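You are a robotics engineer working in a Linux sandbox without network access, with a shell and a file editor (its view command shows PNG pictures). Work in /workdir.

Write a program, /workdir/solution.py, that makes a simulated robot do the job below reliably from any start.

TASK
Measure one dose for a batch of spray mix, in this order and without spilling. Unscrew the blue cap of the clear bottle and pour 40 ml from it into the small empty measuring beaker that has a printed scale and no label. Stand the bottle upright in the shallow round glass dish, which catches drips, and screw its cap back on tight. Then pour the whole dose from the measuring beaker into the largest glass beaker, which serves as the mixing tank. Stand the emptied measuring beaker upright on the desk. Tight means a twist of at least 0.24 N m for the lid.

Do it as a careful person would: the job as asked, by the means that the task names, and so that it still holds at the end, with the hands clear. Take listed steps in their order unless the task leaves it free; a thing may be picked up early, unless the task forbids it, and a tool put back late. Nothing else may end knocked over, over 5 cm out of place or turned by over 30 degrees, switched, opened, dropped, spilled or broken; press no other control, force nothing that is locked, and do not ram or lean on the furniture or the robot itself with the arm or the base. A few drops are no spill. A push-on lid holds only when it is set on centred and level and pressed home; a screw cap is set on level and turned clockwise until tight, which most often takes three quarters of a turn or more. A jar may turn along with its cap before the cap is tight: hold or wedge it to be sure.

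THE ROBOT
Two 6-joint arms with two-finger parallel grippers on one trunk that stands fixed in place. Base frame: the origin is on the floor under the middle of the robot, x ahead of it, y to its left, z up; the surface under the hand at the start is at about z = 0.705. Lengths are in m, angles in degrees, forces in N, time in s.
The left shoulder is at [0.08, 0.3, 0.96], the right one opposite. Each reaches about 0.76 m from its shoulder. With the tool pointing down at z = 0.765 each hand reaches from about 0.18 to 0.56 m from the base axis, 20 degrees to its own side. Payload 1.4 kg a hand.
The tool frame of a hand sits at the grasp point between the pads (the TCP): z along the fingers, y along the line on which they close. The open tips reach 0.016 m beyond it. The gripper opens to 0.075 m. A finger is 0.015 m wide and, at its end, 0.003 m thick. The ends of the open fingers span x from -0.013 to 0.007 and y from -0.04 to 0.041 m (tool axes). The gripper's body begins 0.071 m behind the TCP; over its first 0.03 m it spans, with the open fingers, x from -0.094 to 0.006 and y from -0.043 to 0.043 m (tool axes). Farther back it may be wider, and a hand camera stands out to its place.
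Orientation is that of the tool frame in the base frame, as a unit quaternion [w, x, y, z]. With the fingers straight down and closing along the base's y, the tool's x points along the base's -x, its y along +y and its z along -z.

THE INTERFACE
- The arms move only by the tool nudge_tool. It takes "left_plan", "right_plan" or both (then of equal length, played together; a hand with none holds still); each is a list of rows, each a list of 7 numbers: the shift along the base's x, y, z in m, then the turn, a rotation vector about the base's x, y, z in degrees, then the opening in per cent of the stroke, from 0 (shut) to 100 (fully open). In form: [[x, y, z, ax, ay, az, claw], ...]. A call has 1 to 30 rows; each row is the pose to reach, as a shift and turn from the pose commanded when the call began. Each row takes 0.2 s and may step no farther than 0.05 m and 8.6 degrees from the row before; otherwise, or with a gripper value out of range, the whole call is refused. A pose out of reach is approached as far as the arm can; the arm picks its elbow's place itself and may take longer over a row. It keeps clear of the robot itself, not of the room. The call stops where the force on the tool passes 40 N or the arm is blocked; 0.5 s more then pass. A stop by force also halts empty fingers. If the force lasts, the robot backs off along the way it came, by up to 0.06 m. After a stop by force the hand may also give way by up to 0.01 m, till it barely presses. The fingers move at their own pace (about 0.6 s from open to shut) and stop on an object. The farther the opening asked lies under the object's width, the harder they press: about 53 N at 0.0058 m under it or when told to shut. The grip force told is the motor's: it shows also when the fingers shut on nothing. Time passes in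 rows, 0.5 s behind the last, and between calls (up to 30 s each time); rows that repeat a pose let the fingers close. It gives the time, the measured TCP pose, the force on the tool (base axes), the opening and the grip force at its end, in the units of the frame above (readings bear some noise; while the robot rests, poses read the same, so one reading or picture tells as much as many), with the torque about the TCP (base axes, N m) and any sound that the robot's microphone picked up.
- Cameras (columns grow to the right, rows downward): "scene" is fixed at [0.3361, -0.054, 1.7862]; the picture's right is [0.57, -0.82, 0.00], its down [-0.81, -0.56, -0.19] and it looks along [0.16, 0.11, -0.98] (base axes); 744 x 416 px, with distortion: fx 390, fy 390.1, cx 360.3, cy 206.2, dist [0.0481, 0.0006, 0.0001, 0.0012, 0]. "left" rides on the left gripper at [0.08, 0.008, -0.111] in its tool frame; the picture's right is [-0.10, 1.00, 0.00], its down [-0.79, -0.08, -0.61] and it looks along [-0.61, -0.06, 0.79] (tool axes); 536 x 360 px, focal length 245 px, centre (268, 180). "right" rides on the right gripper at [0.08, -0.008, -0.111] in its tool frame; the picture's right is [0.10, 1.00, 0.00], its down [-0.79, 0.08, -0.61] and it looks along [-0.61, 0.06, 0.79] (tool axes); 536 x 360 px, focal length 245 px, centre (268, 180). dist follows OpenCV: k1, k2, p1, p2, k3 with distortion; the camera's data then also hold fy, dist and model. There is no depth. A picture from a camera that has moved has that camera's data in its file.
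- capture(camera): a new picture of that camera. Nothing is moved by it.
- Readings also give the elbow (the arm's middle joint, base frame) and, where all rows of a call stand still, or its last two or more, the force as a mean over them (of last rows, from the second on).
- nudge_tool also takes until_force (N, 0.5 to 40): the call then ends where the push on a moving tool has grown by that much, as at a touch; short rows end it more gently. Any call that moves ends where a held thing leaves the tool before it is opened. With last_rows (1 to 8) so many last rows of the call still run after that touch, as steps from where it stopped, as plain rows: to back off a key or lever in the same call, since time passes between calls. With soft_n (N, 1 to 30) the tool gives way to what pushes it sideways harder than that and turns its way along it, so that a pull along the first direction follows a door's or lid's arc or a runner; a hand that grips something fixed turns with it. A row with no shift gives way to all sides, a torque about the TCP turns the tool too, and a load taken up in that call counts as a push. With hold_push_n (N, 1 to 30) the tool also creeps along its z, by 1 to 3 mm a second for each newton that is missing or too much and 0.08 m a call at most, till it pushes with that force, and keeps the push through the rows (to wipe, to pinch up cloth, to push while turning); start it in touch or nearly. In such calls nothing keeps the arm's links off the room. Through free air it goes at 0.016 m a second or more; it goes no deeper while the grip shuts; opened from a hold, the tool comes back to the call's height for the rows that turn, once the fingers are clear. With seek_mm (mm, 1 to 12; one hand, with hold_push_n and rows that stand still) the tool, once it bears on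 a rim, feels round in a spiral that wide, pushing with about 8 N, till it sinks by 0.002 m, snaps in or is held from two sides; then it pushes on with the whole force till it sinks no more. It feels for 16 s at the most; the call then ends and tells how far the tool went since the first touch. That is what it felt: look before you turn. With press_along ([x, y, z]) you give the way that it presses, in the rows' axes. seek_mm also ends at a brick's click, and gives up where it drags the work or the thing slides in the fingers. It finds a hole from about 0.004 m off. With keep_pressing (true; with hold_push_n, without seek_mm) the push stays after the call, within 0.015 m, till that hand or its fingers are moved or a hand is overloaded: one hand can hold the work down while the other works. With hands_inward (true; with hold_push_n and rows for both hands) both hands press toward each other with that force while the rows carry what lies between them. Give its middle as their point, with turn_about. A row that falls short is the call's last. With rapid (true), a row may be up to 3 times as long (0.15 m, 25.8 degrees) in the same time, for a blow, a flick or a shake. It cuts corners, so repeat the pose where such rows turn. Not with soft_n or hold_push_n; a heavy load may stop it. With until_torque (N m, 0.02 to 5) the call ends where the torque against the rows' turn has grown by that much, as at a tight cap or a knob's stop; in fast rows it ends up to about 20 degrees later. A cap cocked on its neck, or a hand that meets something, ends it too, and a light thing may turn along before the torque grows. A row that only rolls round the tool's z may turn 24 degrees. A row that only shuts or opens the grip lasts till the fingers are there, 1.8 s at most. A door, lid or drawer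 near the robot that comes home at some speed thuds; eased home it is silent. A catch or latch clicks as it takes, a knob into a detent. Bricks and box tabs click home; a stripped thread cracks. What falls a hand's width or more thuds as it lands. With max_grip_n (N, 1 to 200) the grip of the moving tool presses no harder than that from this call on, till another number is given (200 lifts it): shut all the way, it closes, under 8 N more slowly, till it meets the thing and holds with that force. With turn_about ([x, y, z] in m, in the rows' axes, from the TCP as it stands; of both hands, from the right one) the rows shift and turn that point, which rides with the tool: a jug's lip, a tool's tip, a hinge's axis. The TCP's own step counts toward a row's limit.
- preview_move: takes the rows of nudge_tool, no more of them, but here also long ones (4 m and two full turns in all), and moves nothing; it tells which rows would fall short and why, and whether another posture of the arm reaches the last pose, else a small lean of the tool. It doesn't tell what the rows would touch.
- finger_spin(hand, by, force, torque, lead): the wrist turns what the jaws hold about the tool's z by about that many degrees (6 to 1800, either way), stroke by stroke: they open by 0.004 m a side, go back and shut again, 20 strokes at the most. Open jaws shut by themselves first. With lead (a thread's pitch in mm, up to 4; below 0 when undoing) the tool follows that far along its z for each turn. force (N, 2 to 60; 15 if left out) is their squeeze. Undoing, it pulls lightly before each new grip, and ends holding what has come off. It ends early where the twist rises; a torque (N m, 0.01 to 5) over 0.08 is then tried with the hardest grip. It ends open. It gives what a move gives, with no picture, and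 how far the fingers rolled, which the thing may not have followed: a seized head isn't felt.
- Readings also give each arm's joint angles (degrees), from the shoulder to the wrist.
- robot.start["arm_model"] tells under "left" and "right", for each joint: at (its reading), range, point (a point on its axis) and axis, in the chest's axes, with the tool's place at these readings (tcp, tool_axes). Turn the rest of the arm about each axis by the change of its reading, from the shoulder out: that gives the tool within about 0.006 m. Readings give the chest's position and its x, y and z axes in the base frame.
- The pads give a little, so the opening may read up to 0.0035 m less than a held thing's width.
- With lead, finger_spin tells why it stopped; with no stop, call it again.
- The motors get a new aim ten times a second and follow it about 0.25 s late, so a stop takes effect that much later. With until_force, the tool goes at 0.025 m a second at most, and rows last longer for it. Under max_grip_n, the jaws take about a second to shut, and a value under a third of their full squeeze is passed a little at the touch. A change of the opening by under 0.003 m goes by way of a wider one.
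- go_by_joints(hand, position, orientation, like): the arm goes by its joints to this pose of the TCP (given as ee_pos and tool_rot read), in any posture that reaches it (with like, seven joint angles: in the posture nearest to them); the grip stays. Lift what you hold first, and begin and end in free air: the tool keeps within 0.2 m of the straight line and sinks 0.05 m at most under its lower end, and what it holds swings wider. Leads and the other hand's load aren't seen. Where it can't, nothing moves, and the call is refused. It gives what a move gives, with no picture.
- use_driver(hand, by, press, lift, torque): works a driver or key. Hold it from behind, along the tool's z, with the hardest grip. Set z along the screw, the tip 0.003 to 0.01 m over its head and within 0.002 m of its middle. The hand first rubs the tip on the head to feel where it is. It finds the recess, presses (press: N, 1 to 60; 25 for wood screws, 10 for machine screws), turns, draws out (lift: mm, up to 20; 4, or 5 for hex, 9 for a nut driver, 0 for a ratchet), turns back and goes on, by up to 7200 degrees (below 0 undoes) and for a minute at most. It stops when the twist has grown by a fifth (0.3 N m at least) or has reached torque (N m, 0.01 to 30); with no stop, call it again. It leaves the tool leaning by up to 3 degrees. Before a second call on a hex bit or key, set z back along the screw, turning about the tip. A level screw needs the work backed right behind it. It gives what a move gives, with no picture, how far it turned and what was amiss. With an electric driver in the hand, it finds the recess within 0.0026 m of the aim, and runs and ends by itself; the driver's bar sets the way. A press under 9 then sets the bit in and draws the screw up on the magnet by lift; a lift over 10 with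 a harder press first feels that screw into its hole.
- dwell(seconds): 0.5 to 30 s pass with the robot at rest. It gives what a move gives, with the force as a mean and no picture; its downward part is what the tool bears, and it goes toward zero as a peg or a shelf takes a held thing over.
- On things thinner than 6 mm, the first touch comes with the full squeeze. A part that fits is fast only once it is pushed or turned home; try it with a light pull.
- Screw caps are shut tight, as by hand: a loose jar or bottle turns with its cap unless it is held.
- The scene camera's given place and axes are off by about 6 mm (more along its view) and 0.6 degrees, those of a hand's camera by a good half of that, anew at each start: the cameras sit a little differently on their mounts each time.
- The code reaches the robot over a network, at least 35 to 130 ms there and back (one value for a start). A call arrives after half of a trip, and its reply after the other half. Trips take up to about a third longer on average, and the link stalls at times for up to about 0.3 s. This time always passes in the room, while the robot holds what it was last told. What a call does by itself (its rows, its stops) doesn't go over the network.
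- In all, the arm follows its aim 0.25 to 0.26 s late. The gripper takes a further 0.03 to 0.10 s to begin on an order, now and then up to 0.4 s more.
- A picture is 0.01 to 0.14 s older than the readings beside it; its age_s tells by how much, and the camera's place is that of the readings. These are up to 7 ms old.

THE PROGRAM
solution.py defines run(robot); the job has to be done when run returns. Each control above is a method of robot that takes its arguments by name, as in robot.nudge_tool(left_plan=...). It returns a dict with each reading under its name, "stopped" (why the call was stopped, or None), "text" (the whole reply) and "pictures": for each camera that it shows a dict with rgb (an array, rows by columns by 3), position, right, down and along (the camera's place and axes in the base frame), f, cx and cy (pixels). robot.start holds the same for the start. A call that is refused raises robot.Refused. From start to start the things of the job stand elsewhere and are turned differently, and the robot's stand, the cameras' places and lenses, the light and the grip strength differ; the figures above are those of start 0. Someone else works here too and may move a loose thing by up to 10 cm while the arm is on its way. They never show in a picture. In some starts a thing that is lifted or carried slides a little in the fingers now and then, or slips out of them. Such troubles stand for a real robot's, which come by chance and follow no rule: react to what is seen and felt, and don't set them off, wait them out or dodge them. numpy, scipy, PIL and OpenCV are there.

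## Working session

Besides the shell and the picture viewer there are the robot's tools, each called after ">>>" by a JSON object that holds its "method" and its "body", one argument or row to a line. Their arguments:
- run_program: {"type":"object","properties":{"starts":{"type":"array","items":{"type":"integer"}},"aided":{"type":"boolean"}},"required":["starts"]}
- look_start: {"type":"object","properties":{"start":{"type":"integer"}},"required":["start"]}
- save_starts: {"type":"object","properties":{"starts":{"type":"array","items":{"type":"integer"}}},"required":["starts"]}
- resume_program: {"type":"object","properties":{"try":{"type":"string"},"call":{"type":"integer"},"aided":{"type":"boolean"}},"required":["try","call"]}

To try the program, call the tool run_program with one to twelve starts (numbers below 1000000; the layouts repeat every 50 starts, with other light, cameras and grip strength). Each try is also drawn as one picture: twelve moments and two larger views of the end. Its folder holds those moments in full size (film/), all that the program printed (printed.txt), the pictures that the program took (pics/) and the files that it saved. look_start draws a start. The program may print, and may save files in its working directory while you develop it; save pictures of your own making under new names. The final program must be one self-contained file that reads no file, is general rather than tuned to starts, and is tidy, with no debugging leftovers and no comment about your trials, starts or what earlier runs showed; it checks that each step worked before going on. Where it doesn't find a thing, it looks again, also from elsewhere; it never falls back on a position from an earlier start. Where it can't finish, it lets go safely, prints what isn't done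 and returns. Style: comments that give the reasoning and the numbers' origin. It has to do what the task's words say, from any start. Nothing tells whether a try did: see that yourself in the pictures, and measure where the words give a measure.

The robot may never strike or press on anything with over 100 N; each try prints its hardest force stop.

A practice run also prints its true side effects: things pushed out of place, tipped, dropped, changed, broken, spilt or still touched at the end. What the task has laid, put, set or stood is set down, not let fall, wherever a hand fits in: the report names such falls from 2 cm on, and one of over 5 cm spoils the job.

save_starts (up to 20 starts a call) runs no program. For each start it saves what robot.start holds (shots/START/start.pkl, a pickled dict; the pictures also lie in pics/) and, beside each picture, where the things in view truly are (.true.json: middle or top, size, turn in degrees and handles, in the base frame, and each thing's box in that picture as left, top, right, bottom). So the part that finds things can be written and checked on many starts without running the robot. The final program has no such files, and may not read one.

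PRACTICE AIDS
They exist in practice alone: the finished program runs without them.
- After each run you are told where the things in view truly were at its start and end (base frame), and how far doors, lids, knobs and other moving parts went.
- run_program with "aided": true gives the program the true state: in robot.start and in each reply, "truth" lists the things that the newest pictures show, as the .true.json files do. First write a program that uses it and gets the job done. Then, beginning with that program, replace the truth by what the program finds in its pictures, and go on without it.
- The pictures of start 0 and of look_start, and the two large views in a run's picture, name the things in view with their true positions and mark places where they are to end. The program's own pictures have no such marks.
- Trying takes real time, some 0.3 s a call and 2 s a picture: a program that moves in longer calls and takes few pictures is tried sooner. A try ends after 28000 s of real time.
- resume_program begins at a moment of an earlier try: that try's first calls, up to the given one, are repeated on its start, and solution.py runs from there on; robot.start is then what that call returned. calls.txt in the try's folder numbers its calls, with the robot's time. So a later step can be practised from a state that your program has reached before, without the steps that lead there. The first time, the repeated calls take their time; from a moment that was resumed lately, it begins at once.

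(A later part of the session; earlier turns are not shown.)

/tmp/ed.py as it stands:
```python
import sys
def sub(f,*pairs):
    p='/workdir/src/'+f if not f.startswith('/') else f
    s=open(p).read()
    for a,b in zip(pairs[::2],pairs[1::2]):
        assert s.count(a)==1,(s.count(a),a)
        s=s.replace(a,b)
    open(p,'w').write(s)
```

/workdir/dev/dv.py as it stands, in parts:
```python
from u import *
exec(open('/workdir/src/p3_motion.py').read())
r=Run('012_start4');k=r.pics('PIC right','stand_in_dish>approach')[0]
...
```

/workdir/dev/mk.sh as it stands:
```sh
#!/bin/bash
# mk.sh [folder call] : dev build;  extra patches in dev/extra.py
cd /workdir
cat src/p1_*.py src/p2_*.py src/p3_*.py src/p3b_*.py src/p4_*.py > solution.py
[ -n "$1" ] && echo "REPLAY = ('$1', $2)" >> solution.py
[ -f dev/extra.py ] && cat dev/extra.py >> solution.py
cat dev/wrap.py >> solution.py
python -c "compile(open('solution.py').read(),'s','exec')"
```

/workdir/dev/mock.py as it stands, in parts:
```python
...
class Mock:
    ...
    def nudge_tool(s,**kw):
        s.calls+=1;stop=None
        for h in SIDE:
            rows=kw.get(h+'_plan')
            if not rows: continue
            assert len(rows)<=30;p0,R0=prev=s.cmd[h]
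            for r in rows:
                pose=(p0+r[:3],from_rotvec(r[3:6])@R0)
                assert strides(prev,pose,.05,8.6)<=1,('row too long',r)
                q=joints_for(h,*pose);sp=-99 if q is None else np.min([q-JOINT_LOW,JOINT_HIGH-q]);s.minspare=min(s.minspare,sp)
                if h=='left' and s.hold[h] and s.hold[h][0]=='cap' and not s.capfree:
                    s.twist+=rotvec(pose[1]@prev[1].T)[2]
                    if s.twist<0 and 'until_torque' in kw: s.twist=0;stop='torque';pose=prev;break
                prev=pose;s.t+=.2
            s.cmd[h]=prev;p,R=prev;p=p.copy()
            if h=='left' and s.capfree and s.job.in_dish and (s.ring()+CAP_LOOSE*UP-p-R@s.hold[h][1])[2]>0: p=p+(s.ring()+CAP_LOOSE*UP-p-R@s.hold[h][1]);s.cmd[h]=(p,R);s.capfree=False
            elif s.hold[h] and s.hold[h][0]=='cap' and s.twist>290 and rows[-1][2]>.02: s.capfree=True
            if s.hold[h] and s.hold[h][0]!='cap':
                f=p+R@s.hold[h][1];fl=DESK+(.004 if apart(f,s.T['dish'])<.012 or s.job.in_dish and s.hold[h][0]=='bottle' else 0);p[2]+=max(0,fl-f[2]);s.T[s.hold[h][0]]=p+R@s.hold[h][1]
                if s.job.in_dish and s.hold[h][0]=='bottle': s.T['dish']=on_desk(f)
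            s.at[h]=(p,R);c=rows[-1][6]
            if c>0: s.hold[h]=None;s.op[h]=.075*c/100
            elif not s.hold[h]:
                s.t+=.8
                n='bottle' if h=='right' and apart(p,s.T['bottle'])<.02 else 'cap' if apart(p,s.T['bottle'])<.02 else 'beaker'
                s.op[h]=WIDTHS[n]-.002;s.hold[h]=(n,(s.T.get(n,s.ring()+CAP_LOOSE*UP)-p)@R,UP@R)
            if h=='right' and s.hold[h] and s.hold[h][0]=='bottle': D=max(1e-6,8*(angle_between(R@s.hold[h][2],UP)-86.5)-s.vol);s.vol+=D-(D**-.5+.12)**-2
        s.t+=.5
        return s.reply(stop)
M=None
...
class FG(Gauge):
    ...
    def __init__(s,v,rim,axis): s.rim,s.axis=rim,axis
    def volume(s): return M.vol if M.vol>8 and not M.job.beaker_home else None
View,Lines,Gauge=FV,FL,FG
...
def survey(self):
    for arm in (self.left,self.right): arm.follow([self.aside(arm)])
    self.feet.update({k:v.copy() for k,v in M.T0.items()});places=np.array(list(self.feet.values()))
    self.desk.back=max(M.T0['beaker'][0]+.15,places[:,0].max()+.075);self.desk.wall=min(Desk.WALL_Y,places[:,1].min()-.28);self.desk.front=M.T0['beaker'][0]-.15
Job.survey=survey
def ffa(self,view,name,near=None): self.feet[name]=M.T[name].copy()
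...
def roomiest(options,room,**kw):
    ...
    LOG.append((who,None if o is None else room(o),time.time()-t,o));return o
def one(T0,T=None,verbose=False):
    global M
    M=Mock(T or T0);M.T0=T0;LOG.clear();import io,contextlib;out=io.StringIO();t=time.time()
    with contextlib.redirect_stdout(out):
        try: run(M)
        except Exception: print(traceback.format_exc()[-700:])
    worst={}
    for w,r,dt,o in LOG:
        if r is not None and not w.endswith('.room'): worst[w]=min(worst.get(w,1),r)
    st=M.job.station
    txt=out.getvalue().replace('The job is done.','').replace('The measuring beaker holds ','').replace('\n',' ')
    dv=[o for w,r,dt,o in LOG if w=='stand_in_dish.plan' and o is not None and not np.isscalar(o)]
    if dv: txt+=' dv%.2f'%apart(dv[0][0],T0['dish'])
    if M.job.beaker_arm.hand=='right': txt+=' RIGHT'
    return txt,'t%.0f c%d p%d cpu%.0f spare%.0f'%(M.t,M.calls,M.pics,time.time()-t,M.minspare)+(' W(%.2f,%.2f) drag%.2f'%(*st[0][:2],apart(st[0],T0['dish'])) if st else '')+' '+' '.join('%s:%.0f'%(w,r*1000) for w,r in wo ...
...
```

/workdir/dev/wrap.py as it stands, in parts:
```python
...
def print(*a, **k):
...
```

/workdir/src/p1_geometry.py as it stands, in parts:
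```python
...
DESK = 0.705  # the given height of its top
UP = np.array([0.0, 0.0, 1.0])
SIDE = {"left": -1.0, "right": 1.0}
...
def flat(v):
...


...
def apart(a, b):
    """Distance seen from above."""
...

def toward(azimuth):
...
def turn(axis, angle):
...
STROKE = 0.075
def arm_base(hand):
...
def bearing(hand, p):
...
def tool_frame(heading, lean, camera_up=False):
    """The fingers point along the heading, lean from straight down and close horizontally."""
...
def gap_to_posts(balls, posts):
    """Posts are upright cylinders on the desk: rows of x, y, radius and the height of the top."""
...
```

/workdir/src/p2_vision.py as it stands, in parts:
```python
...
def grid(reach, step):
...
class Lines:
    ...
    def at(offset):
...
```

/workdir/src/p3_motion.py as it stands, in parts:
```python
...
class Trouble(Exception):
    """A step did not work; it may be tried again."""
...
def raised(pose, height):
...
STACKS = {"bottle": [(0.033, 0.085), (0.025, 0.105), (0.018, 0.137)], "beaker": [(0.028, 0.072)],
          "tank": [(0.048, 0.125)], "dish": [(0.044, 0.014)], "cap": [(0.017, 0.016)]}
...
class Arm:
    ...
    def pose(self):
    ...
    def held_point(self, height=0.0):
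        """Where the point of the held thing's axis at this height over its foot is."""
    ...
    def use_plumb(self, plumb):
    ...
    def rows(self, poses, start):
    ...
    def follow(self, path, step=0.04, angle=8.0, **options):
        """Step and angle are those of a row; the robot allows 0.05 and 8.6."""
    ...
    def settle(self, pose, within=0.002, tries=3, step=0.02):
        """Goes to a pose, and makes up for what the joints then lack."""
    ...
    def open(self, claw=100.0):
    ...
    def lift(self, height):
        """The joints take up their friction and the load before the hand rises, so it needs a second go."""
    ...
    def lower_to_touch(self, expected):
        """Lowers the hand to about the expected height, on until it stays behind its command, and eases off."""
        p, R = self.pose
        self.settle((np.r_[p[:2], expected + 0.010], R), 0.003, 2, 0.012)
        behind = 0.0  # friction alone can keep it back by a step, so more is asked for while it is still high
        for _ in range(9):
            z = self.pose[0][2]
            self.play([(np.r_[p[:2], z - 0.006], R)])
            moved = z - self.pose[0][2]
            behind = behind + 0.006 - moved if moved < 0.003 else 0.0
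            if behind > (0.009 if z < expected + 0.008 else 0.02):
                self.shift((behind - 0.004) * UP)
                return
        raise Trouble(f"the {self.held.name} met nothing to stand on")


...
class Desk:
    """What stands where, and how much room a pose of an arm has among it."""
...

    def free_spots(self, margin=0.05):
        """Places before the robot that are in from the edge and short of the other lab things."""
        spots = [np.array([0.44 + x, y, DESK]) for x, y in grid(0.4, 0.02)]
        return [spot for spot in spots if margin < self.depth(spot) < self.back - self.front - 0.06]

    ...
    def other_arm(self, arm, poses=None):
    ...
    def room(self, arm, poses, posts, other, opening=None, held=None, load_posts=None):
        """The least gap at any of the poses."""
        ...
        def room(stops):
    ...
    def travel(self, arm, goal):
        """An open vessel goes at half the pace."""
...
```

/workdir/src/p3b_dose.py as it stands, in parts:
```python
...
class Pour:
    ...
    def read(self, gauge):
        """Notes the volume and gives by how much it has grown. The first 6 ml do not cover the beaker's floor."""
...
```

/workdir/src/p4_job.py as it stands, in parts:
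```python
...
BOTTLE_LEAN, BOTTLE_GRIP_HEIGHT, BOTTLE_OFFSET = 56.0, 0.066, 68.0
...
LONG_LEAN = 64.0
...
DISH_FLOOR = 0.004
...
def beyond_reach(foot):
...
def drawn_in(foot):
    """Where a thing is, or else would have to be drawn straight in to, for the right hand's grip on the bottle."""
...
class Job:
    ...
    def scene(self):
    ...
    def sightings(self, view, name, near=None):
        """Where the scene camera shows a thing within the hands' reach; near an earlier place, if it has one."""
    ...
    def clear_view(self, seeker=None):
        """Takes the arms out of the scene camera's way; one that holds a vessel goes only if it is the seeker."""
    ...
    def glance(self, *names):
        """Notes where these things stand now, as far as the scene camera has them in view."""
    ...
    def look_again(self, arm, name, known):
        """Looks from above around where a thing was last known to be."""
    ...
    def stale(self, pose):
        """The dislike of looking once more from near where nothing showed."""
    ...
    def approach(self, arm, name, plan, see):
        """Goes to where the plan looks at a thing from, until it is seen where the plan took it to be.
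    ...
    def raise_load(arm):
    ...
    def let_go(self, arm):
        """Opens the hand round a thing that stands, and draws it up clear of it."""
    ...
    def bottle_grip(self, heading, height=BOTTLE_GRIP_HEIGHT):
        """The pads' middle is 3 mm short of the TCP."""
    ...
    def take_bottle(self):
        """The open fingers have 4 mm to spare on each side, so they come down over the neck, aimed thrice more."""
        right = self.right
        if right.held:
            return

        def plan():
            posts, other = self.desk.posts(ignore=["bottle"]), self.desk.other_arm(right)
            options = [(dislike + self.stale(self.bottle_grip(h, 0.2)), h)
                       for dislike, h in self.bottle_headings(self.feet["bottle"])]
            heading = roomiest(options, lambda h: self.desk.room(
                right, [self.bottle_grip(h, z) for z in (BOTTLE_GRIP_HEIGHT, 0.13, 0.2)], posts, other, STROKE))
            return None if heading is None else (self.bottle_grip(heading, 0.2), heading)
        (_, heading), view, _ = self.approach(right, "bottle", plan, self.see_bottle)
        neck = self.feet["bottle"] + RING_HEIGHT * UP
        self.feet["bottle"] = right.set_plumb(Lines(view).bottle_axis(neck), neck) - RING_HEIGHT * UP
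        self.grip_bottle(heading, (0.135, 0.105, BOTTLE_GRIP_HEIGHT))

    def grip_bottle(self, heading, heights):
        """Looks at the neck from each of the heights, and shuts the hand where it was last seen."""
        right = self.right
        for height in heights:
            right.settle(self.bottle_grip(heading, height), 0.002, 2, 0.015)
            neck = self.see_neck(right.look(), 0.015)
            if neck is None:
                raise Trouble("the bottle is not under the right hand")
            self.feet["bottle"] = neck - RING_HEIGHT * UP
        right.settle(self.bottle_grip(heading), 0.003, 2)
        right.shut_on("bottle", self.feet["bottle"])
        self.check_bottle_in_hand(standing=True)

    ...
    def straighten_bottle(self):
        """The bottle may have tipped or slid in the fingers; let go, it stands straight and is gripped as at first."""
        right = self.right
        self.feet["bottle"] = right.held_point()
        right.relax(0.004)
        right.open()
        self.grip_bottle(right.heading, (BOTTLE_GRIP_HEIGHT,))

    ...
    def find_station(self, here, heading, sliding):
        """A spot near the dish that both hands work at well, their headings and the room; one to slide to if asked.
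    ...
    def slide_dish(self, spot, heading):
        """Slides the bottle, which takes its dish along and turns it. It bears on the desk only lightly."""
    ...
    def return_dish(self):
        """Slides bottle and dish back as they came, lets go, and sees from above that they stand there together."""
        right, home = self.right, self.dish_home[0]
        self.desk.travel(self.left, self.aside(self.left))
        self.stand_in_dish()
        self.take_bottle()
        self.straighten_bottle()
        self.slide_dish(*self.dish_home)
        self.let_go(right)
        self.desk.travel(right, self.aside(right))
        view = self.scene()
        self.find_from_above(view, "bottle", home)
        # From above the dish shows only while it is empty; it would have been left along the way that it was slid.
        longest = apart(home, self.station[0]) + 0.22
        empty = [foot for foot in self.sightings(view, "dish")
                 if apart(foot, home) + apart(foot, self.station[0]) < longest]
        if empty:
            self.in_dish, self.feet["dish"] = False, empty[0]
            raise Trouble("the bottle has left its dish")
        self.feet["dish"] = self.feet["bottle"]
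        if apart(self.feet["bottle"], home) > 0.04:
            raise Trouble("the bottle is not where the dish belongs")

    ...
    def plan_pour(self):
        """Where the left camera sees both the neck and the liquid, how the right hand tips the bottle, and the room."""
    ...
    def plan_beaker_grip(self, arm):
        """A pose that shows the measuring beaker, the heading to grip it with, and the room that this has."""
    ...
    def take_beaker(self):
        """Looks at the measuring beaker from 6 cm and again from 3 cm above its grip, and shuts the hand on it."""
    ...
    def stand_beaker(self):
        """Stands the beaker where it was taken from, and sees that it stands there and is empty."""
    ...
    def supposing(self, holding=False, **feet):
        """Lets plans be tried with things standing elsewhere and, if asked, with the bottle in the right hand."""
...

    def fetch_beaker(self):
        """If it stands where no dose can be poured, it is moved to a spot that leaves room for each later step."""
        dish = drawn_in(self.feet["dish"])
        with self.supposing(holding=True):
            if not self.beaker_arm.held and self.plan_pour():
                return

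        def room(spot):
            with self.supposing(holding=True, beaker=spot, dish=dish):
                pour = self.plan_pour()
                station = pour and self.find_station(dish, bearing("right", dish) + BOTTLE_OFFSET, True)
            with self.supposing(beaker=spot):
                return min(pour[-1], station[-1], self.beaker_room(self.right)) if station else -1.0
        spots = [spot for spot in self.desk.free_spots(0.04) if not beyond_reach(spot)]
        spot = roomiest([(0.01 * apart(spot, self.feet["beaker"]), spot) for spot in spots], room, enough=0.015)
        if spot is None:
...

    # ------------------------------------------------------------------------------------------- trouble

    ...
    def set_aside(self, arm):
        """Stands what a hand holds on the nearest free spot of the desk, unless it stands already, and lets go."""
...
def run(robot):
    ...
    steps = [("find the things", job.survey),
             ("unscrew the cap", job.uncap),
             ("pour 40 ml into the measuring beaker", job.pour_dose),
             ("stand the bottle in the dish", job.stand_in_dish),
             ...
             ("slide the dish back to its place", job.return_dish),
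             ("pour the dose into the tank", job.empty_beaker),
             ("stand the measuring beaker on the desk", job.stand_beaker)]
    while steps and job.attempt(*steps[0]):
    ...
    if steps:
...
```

```bash
cd /workdir; cat > /tmp/e2.py <<'E'
from ed import sub
import re
s=open('/workdir/src/p4_job.py').read()
a=s.index('    def fetch_beaker(self):');b=s.index('    # ------------------------------------------------------------------------------------------- trouble')
s=s[:a]+'''    def room_for_work(self, beaker):
        """The least room of pouring, capping and emptying, were the measuring beaker to stand there."""
        dish = drawn_in(self.feet["dish"])
        with self.supposing(holding=True, beaker=beaker, dish=dish):
            pour = self.plan_pour()
            station = pour and self.find_station(dish, bearing("right", dish) + BOTTLE_OFFSET, True)
        if station is None:
            return -1.0
        with self.supposing(beaker=beaker, bottle=self.feet["dish"]):
            return min(pour[-1], station[-1], max(map(self.beaker_room, (self.left, self.right))))

    def fetch_beaker(self):
        """Moves the measuring beaker if it stands where some later step has no room, and there is a better spot."""
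        if self.beaker_arm.held:
            self.stand_beaker()
            self.glance("tank", "beaker")
        here = self.feet["beaker"]
        if self.room_for_work(here) > 0:
            return
        spots = [spot for spot in self.desk.free_spots(0.04, 0.01) if not beyond_reach(spot)]
        spot = roomiest([(0.01 * apart(spot, here), spot) for spot in spots], self.room_for_work, enough=0.015)
        if spot is None:
            return
        tank = self.feet["tank"]
        self.take_beaker()
        arm, spot = self.beaker_arm, spot + flat(self.feet["tank"] - tank)  # as that hand has it
        with self.supposing(beaker=spot):
            grip = self.plan_beaker_grip(arm)
        if grip is None:
            raise Trouble(f"the {arm.hand} hand has no room to stand the measuring beaker nearer")
        self.beaker_home = spot, grip[1], arm.plumb
        self.stand_beaker()
        self.glance("tank", "beaker")
        if self.room_for_work(self.feet["beaker"]) < 0:
            raise Trouble("the measuring beaker still leaves no room")

    def fetch_dish(self):
        """The shut fingers, flat side down, bear lightly on the floor of a far dish and draw it in."""
        right, desk = self.right, self.desk
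        if not beyond_reach(self.feet["dish"]):
            return
        self.look_again(right, "dish", self.feet["dish"])
        start, end = self.feet["dish"], drawn_in(self.feet["dish"])
        self.dish_origin = start if self.dish_origin is None else self.dish_origin
        way = np.linspace(start, end, 6)
        posts, other = desk.posts(ignore=["dish"]), desk.other_arm(right)

        def poses(roll):
            R = tool_frame(bearing("right", start), 50) @ turn(UP, roll)
            return [(foot + DISH_FLOOR * UP - 0.016 * R[:, 2], R) for foot in way]  # the tips lie beyond the TCP
        roll = roomiest([(0.0, 90), (0.0, -90)], lambda roll: desk.room(right, poses(roll), posts, other, 0.0))
        if roll is None or gap_to_posts(np.c_[way, np.full(6, STACKS["dish"][0][0])], posts) < 0.004:
            raise Trouble("the dish has no clear way in")
        first, *_, last = poses(roll)
        desk.travel(right, raised(first, 0.07))
        right.open(0.0)
        try:
            right.settle(raised(first, 0.03), 0.003, 2)
            right.lower_to_touch(first[0][2])
            right.follow([(right.pose[0] + last[0] - first[0], last[1])], 0.01, hold_push_n=2, press_along=[0, 0, -1])
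        finally:
            right.lift(0.07)
        right.open()
        self.feet["dish"] = end
        self.clear_view()
        self.feet["dish"] = (self.sightings(self.scene(), "dish", (start + end) / 2) + [end])[0]
        if beyond_reach(self.feet["dish"]):
            raise Trouble("the dish did not come all the way in")

    def long_grip(self, heading, height=BOTTLE_GRIP_HEIGHT):
        """The fingers come in on a flat slope, which keeps the camera under the cap's top."""
        back = 2 * (height - BOTTLE_GRIP_HEIGHT)
        return self.feet["bottle"] + height * UP + (0.003 - back) * toward(heading), tool_frame(heading, LONG_LEAN)

    def take_far_bottle(self):
        right = self.right
        if right.held:
            return

        def plan():
            posts, other = self.desk.posts(ignore=["bottle"]), self.desk.other_arm(right)
            ahead = bearing("right", self.feet["bottle"])
            options = [(0.0004 * abs(h - ahead) + self.stale(self.long_grip(h, 0.11)), h)
                       for h in ahead + np.arange(-30, 31, 10)]
            heading = roomiest(options, lambda h: self.desk.room(
                right, [self.long_grip(h, z) for z in (BOTTLE_GRIP_HEIGHT, 0.09, 0.11)], posts, other, STROKE))
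            return None if heading is None else (self.long_grip(heading, 0.11), heading)
        right.use_plumb(np.eye(3))
        (_, heading), _, _ = self.approach(right, "bottle", plan, self.see_bottle)
        self.grip_bottle(self.long_grip, heading, (0.095, 0.083))

    def fetch_bottle(self):
        if self.right.held or beyond_reach(self.feet["bottle"]):
            self.take_far_bottle()
            self.raise_load(self.right)
            self.set_aside(self.right)

    def push_dish_home(self):
        """A dish that was drawn in is pushed back by the bottle in it, as far as the scene camera says it lacks."""
        if self.dish_origin is None:
            return
        if self.right.held:
            self.let_go(self.right)
        self.look_again(self.right, "bottle", self.feet["bottle"])
        start = self.feet["bottle"]
        self.take_far_bottle()
        self.slide_dish(self.right.held_point() + flat(self.dish_origin - start), self.right.heading)
        self.leave_dish(start, self.dish_origin)

'''+s[b:]
open('/workdir/src/p4_job.py','w').write(s)
sub('p3_motion.py','def free_spots(self, margin=0.05):','def free_spots(self, margin=0.05, step=0.02):','grid(0.4, 0.02)','grid(0.4, step)',
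 '''raise Trouble(f"the {self.held.name} met nothing to stand on")''','''raise Trouble(f"the {self.hand} hand met nothing on its way down")''')
sub('p4_job.py',
'''        self.grip_bottle(heading, (0.135, 0.105, BOTTLE_GRIP_HEIGHT))

    def grip_bottle(self, heading, heights):
''','''        self.grip_bottle(self.bottle_grip, heading, (0.135, 0.105, BOTTLE_GRIP_HEIGHT))

    def grip_bottle(self, grip, heading, heights):
''',
'right.settle(self.bottle_grip(heading, height), 0.002, 2, 0.015)','right.settle(grip(heading, height), 0.002, 2, 0.015)',
'right.settle(self.bottle_grip(heading), 0.003, 2)','right.settle(grip(heading), 0.003, 2)',
'self.grip_bottle(right.heading, (BOTTLE_GRIP_HEIGHT,))','self.grip_bottle(self.bottle_grip, right.heading, (BOTTLE_GRIP_HEIGHT,))',
'''        """Slides bottle and dish back as they came, lets go, and sees from above that they stand there together."""
        right, home = self.right, self.dish_home[0]
''','''        """Slides bottle and dish back as they came."""
''',
'''        self.slide_dish(*self.dish_home)
        self.let_go(right)
''','''        self.slide_dish(*self.dish_home)
        self.leave_dish(self.station[0], self.dish_home[0])

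    def leave_dish(self, start, home):
        """Lets go of the bottle, and sees from above that it and the dish have come home together."""
        right = self.right
        self.let_go(right)
''',
'''        longest = apart(home, self.station[0]) + 0.22
        empty = [foot for foot in self.sightings(view, "dish")
                 if apart(foot, home) + apart(foot, self.station[0]) < longest]
''','''        longest = apart(home, start) + 0.22
        empty = [foot for foot in self.sightings(view, "dish") if apart(foot, home) + apart(foot, start) < longest]
''',
'''             ("unscrew the cap", job.uncap),
''','''             ("get the measuring beaker within reach", job.fetch_beaker),
             ("get the dish within reach", job.fetch_dish),
             ("get the bottle within reach", job.fetch_bottle),
             ("unscrew the cap", job.uncap),
''',
'''             ("pour the dose into the tank", job.empty_beaker),
''','''             ("push a far dish back to its place", job.push_dish_home),
             ("pour the dose into the tank", job.empty_beaker),
''')
sub('/workdir/dev/mock.py',
'''places=np.array(list(self.feet.values()))
    self.desk.back=max(M.T0['beaker'][0]+.15,places[:,0].max()+.075);self.desk.wall=min(Desk.WALL_Y,places[:,1].min()-.28);self.desk.front=M.T0['beaker'][0]-.15
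''','''d=self.desk;d.axes=turn(UP,getattr(M,'az',0)).T[:2]
    inward,leftward=d.axes@np.transpose(list(self.feet.values()));b=M.T0['beaker']@d.axes[0]
    d.back=max(b+.15,inward.max()+.075);d.wall=min(Desk.WALL_Y,leftward.min()-.28);d.front=b-.15
''',
'def one(T0,T=None,verbose=False):','def one(T0,T=None,verbose=False,az=0):','M.T0=T0;','M.T0=T0;M.az=az;',
'''            s.at[h]=(p,R);c=rows[-1][6]
''','''            if c0:=(rows[-1][6]==0 and not s.hold[h] and abs(R[2,1])>.5):
                p[2]=max(p[2],DESK+.014)
                if 'hold_push_n' in kw: s.T['dish']=s.T['dish']+flat(p-s.at[h][0])
                s.at[h]=(p,R);s.op[h]=0;continue
            s.at[h]=(p,R);c=rows[-1][6]
''',
"and not M.job.beaker_home else","and not (M.job.beaker_home and M.job.in_dish) else")
E
PYTHONPATH=/tmp python /tmp/e2.py; cd dev; cat > j6.py <<'E'
import sys;a=sys.argv[1:];sys.argv=['x']
from mock import *
import mock
P=lambda *a: np.array([*a,DESK])
T44=dict(bottle=P(.671,-.349),beaker=P(.615,-.12),dish=P(.753,-.179),tank=P(.406,-.01))
print(*one(T44,az=45));print({k:v.round(3) for k,v in mock.M.T.items()})
big=[i for i,l in enumerate(LOG) if l[0]=='fetch_beaker']
for w,r,dt,o in LOG[big[0] if big else 0:]:
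    if not w.endswith('.room'): print(w,r and round(r*1000),'%.1fs'%dt,end=' | ')
E
time python j6.py
```

```text
39.9 ml.   dv0.33 RIGHT t397 c262 p80 cpu290 spare7 W(0.52,0.00) drag0.29 plan_pour:4 find_station:6 plan_beaker_grip:5 plan_emptying:18 fetch_beaker:9 route:14 fetch_dish:11 take_bottle.plan:18
{'bottle': array([ 0.753, -0.179,  0.709]), 'beaker': array([ 0.44 , -0.1  ,  0.705]), 'dish': array([ 0.753, -0.179,  0.705]), 'tank': array([ 0.406, -0.01 ,  0.705])}
fetch_beaker 9 284.7s | plan_beaker_grip 6 0.0s | plan_emptying 18 0.1s | plan_emptying 73 0.0s | plan_beaker_grip 35 0.0s | plan_emptying 18 0.1s | plan_emptying 73 0.0s | plan_beaker_grip 35 0.0s | plan_emptying 18 0.1s | plan_emptying 73 0.0s | choose_beaker_arm 23 0.3s | plan_beaker_grip 35 0.0s | route 37 0.0s | plan_beaker_grip 28 0.0s | route 30 0.0s | withdraw 28 0.0s | withdraw 47 0.0s | route 42 0.0s | plan_pour 11 0.6s | find_station 9 0.3s | plan_beaker_grip None 0.0s | plan_beaker_grip 28 0.0s | plan_emptying 18 0.1s | plan_emptying 73 0.0s | fetch_dish 11 0.0s | route 25 0.2s | route 34 0.0s | take_far_bottle.plan 32 0.0s | route 35 0.0s | set_aside 21 0.1s | route 29 0.1s | withdraw 30 0.0s | withdraw 35 0.0s | take_bottle.plan 18 0.0s | route 29 0.1s | find_station 9 0.6s | route 20 0.1s | route 34 0.0s | route 33 0.0s | route 25 0.2s | plan_pour 14 0.7s | route 30 0.0s | route 30 0.0s | stand_in_dish.plan 32 0.0s | stand_in_dish.plan 85 0.0s | route 29 0.0s | route 30 0.0s | find_station 8 0.3s | route 14 0.2s | withdraw 31 0.0s | withdraw 36 0.0s | route 42 0.0s | withdraw 35 0.0s | withdraw 32 0.0s | route 36 0.0s | take_far_bottle.plan 36 0.0s | route 27 0.0s | withdraw 28 0.0s | withdraw 36 0.0s | route 39 0.0s | plan_beaker_grip None 0.0s | plan_beaker_grip 28 0.0s | plan_emptying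 18 0.1s | plan_emptying 73 0.0s | plan_beaker_grip 28 0.0s | plan_emptying 18 0.1s | plan_emptying 73 0.0s | choose_beaker_arm 23 0.2s | plan_beaker_grip 28 0.0s | route 38 0.0s | plan_emptying 18 0.1s | plan_emptying 73 0.0s | route 32 0.0s | route 31 0.0s | route 19 0.1s | withdraw 28 0.0s | withdraw 47 0.0s | route 42 0.0s | 
real	4m50.747s
user	4m41.013s
sys	0m8.267s
```

```bash
cd /workdir; cat > /tmp/e3.py <<'E'
from ed import sub
sub('p4_job.py',
'''        spots = [spot for spot in self.desk.free_spots(0.04, 0.01) if not beyond_reach(spot)]
''','''        spots = [spot for spot in self.desk.free_spots(0.04, 0.015)
                 if all(apart(spot, arm_base(hand)) < 0.6 for hand in SIDE)]  # the pour, too, needs both hands
''')
E
PYTHONPATH=/tmp python /tmp/e3.py; ls dev/extra.py; sed -n 80,140p dev/wrap.py; dev/mk.sh
```

```text
_spy(Gauge, "__init__", lambda o, g, *a: "q%.2f" % g.rim_edge[2].mean())
_spy(Pour, "tip_to", lambda o, p, *a: "%.1f read %.2f" % (p.tilt, angle_between(p.right.pose[1] @ p.right.held.axis, UP)))
_spy(Pour, "watch", lambda o, p: "rim%s" % _g(p.rim))
_spy(Job, "survey", lambda o, j: str({k: _f(v[:2]) for k, v in j.feet.items()}) + " front %.3f back %.3f cams %s %s" % (j.desk.front, j.desk.back, _g(j.left.camera), _g(j.right.camera)))
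_spy(Job, "plan_station", lambda o, j: "%s %.0f %.0f" % (_f(j.station[0][:2]), *j.station[1:]))
_print = print
def print(*a, **k):
    _print(*a, **k)
    if "file" not in k: DEV.log("    TROUBLE" if "While" in a[0] else "    SAID", *a)
def _keep(o, arm):
    _pickle.dump((DEV.k, o.position, o.axes, arm.pose, arm.held and (arm.held.name, arm.held.foot, arm.held.axis)), DEV.views); DEV.views.flush()
_look = Arm.look
def look(self):
    o = _look(self); _keep(o, self); return o
Arm.look = look
_job_run = run
def run(robot):
    global DEV
    DEV = Dev(robot, REPLAY)
    _job_run(DEV)
ls: cannot access 'dev/extra.py': No such file or directory
```

>>> {"method": "run_program", "body": {
  "starts": [94]
}}

```text
start 94: the program ran to its end; ended at 572 s after 442 calls; force stops 0; side effects: petri dish was pushed out of place; water jug was pushed out of place; picture: runs/028_start94/film.png
truly, at the start (base frame, m): working methanol bottle middle [0.671, -0.349, 0.771], turned -46.0 degrees; one hundred millilitre beaker middle [0.615, -0.12, 0.741], turned -45.0 degrees; petri dish middle [0.753, -0.179, 0.712], turned -25.0 degrees; large beaker middle [0.406, -0.01, 0.768], turned 4.0 degrees; preparation desk middle [0.548, 0.301, 0.354], turned -45.0 degrees; solvent beaker middle [0.361, 0.389, 0.741], turned -45.0 degrees; white bench wipe middle [0.513, 0.255, 0.708], its own corners [[0.413, 0.252, 0.708], [0.514, 0.159, 0.71], [0.61, 0.257, 0.708], [0.509, 0.35, 0.71]], 100% lying open; lid middle [0.671, -0.349, 0.833], turned -46.0 degrees; red-capped sample vial middle [0.601, 0.134, 0.725], turned -65.0 degrees; sample vial middle [0.629, 0.163, 0.725], turned -27.0 degrees; sample vial middle [0.643, 0.148, 0.725], turned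 -40.0 degrees; green-capped standard vial middle [0.629, 0.106, 0.725], turned -56.0 degrees; solvent dispenser middle [0.649, 0.466, 0.835], turned -45.0 degrees; sample vial middle [0.658, 0.134, 0.725], turned -53.0 degrees; vial rack of the day middle [0.665, 0.099, 0.714], turned -45.0 degrees; white-capped blank vial middle [0.658, 0.078, 0.725], turned -29.0 degrees
truly, at the end (base frame, m): working methanol bottle middle [0.597, -0.195, 0.775], turned 44.0 degrees; one hundred millilitre beaker middle [0.256, 0.18, 0.741], turned 24.0 degrees; petri dish middle [0.601, -0.189, 0.712], turned -17.0 degrees; large beaker middle [0.377, -0.048, 0.768], turned -48.0 degrees; preparation desk middle [0.548, 0.301, 0.354], turned -45.0 degrees; lid middle [0.597, -0.195, 0.837], turned 45.0 degrees; solvent beaker middle [0.361, 0.389, 0.741], turned -45.0 degrees; white-capped blank vial middle [0.658, 0.078, 0.725], turned -29.0 degrees; extract beaker middle [0.82, -0.028, 0.735], turned -45.0 degrees; sample vial middle [0.728, 0.064, 0.725], turned -51.0 degrees; green-capped standard vial middle [0.629, 0.106, 0.725], turned -56.0 degrees; sample vial middle [0.7, 0.092, 0.725], turned -25.0 degrees; vial rack of the day middle [0.665, 0.099, 0.714], turned -45.0 degrees; sample vial middle [0.686, 0.106, 0.725], turned -62.0 degrees; red-capped sample vial middle [0.601, 0.134, 0.725], turned -65.0 degrees; sample vial middle [0.658, 0.134, 0.725], turned -53.0 degrees
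While trying to get the bottle within reach: the bottle's neck does not show in the right hand
The measuring beaker holds 40.1 ml.
While trying to push a far dish back to its place: the bottle's neck does not show in the right hand
While trying to push a far dish back to its place: the bottle's neck does not show in the right hand
While trying to push a far dish back to its place: the bottle's neck does not show in the right hand
While trying to push a far dish back to its place: the bottle's neck does not show in the right hand
While trying to push a far dish back to its place: the bottle's neck does not show in the right hand
Not done: push a far dish back to its place; pour the dose into the tank; stand the measuring beaker on the desk.
```

```bash
cd /workdir; ls -la --time-style=full-iso runs/028_start94 | head -20; grep -n "survey\|plan_station\|TROUBLE\|SAID" runs/028_start94/log.txt | cut -c1-260 | head -40; cat dev/lg.sh
```

```text
total 70908
drwxr-xr-x   4 agent agent     4096 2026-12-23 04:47:41.606531627 +0000 .
drwxr-xr-x 126 agent agent     4096 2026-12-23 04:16:50.386453546 +0000 ..
-rw-r--r--   1 agent agent     9680 1970-01-01 00:00:00.000000000 +0000 calls.txt
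drwxr-xr-x   2 agent agent     4096 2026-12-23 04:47:41.566531626 +0000 film
-rw-r--r--   1 agent agent  1562370 1970-01-01 00:00:00.000000000 +0000 film.png
-rw-r--r--   1 agent agent    54952 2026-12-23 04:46:37.034528904 +0000 log.txt
drwxr-xr-x   2 agent agent    12288 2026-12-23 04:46:25.327001857 +0000 pics
-rw-r--r--   1 agent agent      750 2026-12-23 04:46:37.034528904 +0000 printed.txt
-rw-r--r--   1 agent agent 70759543 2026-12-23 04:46:37.034344151 +0000 rec.pkl
-rw-r--r--   1 agent agent   124873 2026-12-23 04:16:50.393197377 +0000 solution.py
-rw-r--r--   1 agent agent    46887 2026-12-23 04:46:25.334528410 +0000 views.pkl
1:1 t3 survey L10 d(-207,99,44) r(-0,-0,35) c100 ->(192,402,930) F(2,2,2) M(5,2,5) o75.1 R10 d(-208,-99,46) r(0,0,-35) c100 ->(193,-401,930) F(2,-1,2) M(-7,4,-4) o75.0 
2:2 t3 survey PIC left
3:3 t3 survey PIC right
4:4 t3 survey>scene PIC scene
5:    survey {'bottle': '(678,-329)', 'dish': '(763,-163)', 'tank': '(413,5)', 'beaker': '(622,-105)'} front 0.217 back 0.515 cams (77.6,9.4,-108.4) (79.4,-7.9,-107.0)
68:    TROUBLE While trying to get the bottle within reach: the bottle's neck does not show in the right hand
105:    plan_station (520,-20) 99 -95
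342:    SAID The measuring beaker holds 40.1 ml.
360:    plan_station (460,-20) 115 -99
524:    TROUBLE While trying to push a far dish back to its place: the bottle's neck does not show in the right hand
547:    TROUBLE While trying to push a far dish back to its place: the bottle's neck does not show in the right hand
570:    TROUBLE While trying to push a far dish back to its place: the bottle's neck does not show in the right hand
595:    TROUBLE While trying to push a far dish back to its place: the bottle's neck does not show in the right hand
618:    TROUBLE While trying to push a far dish back to its place: the bottle's neck does not show in the right hand
624:    SAID Not done: push a far dish back to its place; pour the dose into the tank; stand the measuring beaker on the desk.
#!/bin/bash
# lg.sh run from to [width]: compact log between first match of from and first later match of to
awk -v a="$2" -v b="$3" '$0~a{f=1} f&&$0~b&&n++>0{exit} f' /workdir/runs/$1/log.txt | grep -v " PIC \(left\|right\)$" | sed -E 's/^([0-9]+ t[0-9]+ )[a-z_]+>/\1/; s/ near\([^)]*\)//; s/ TXT:(.{0,70})[^|]*/ TXT:\1/' | awk '/^    /{sub(/^ +/,""); printf " {%s}",$0;next} {printf "\n%s",$0}' | cut -c1-${4:-230}; echo
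```

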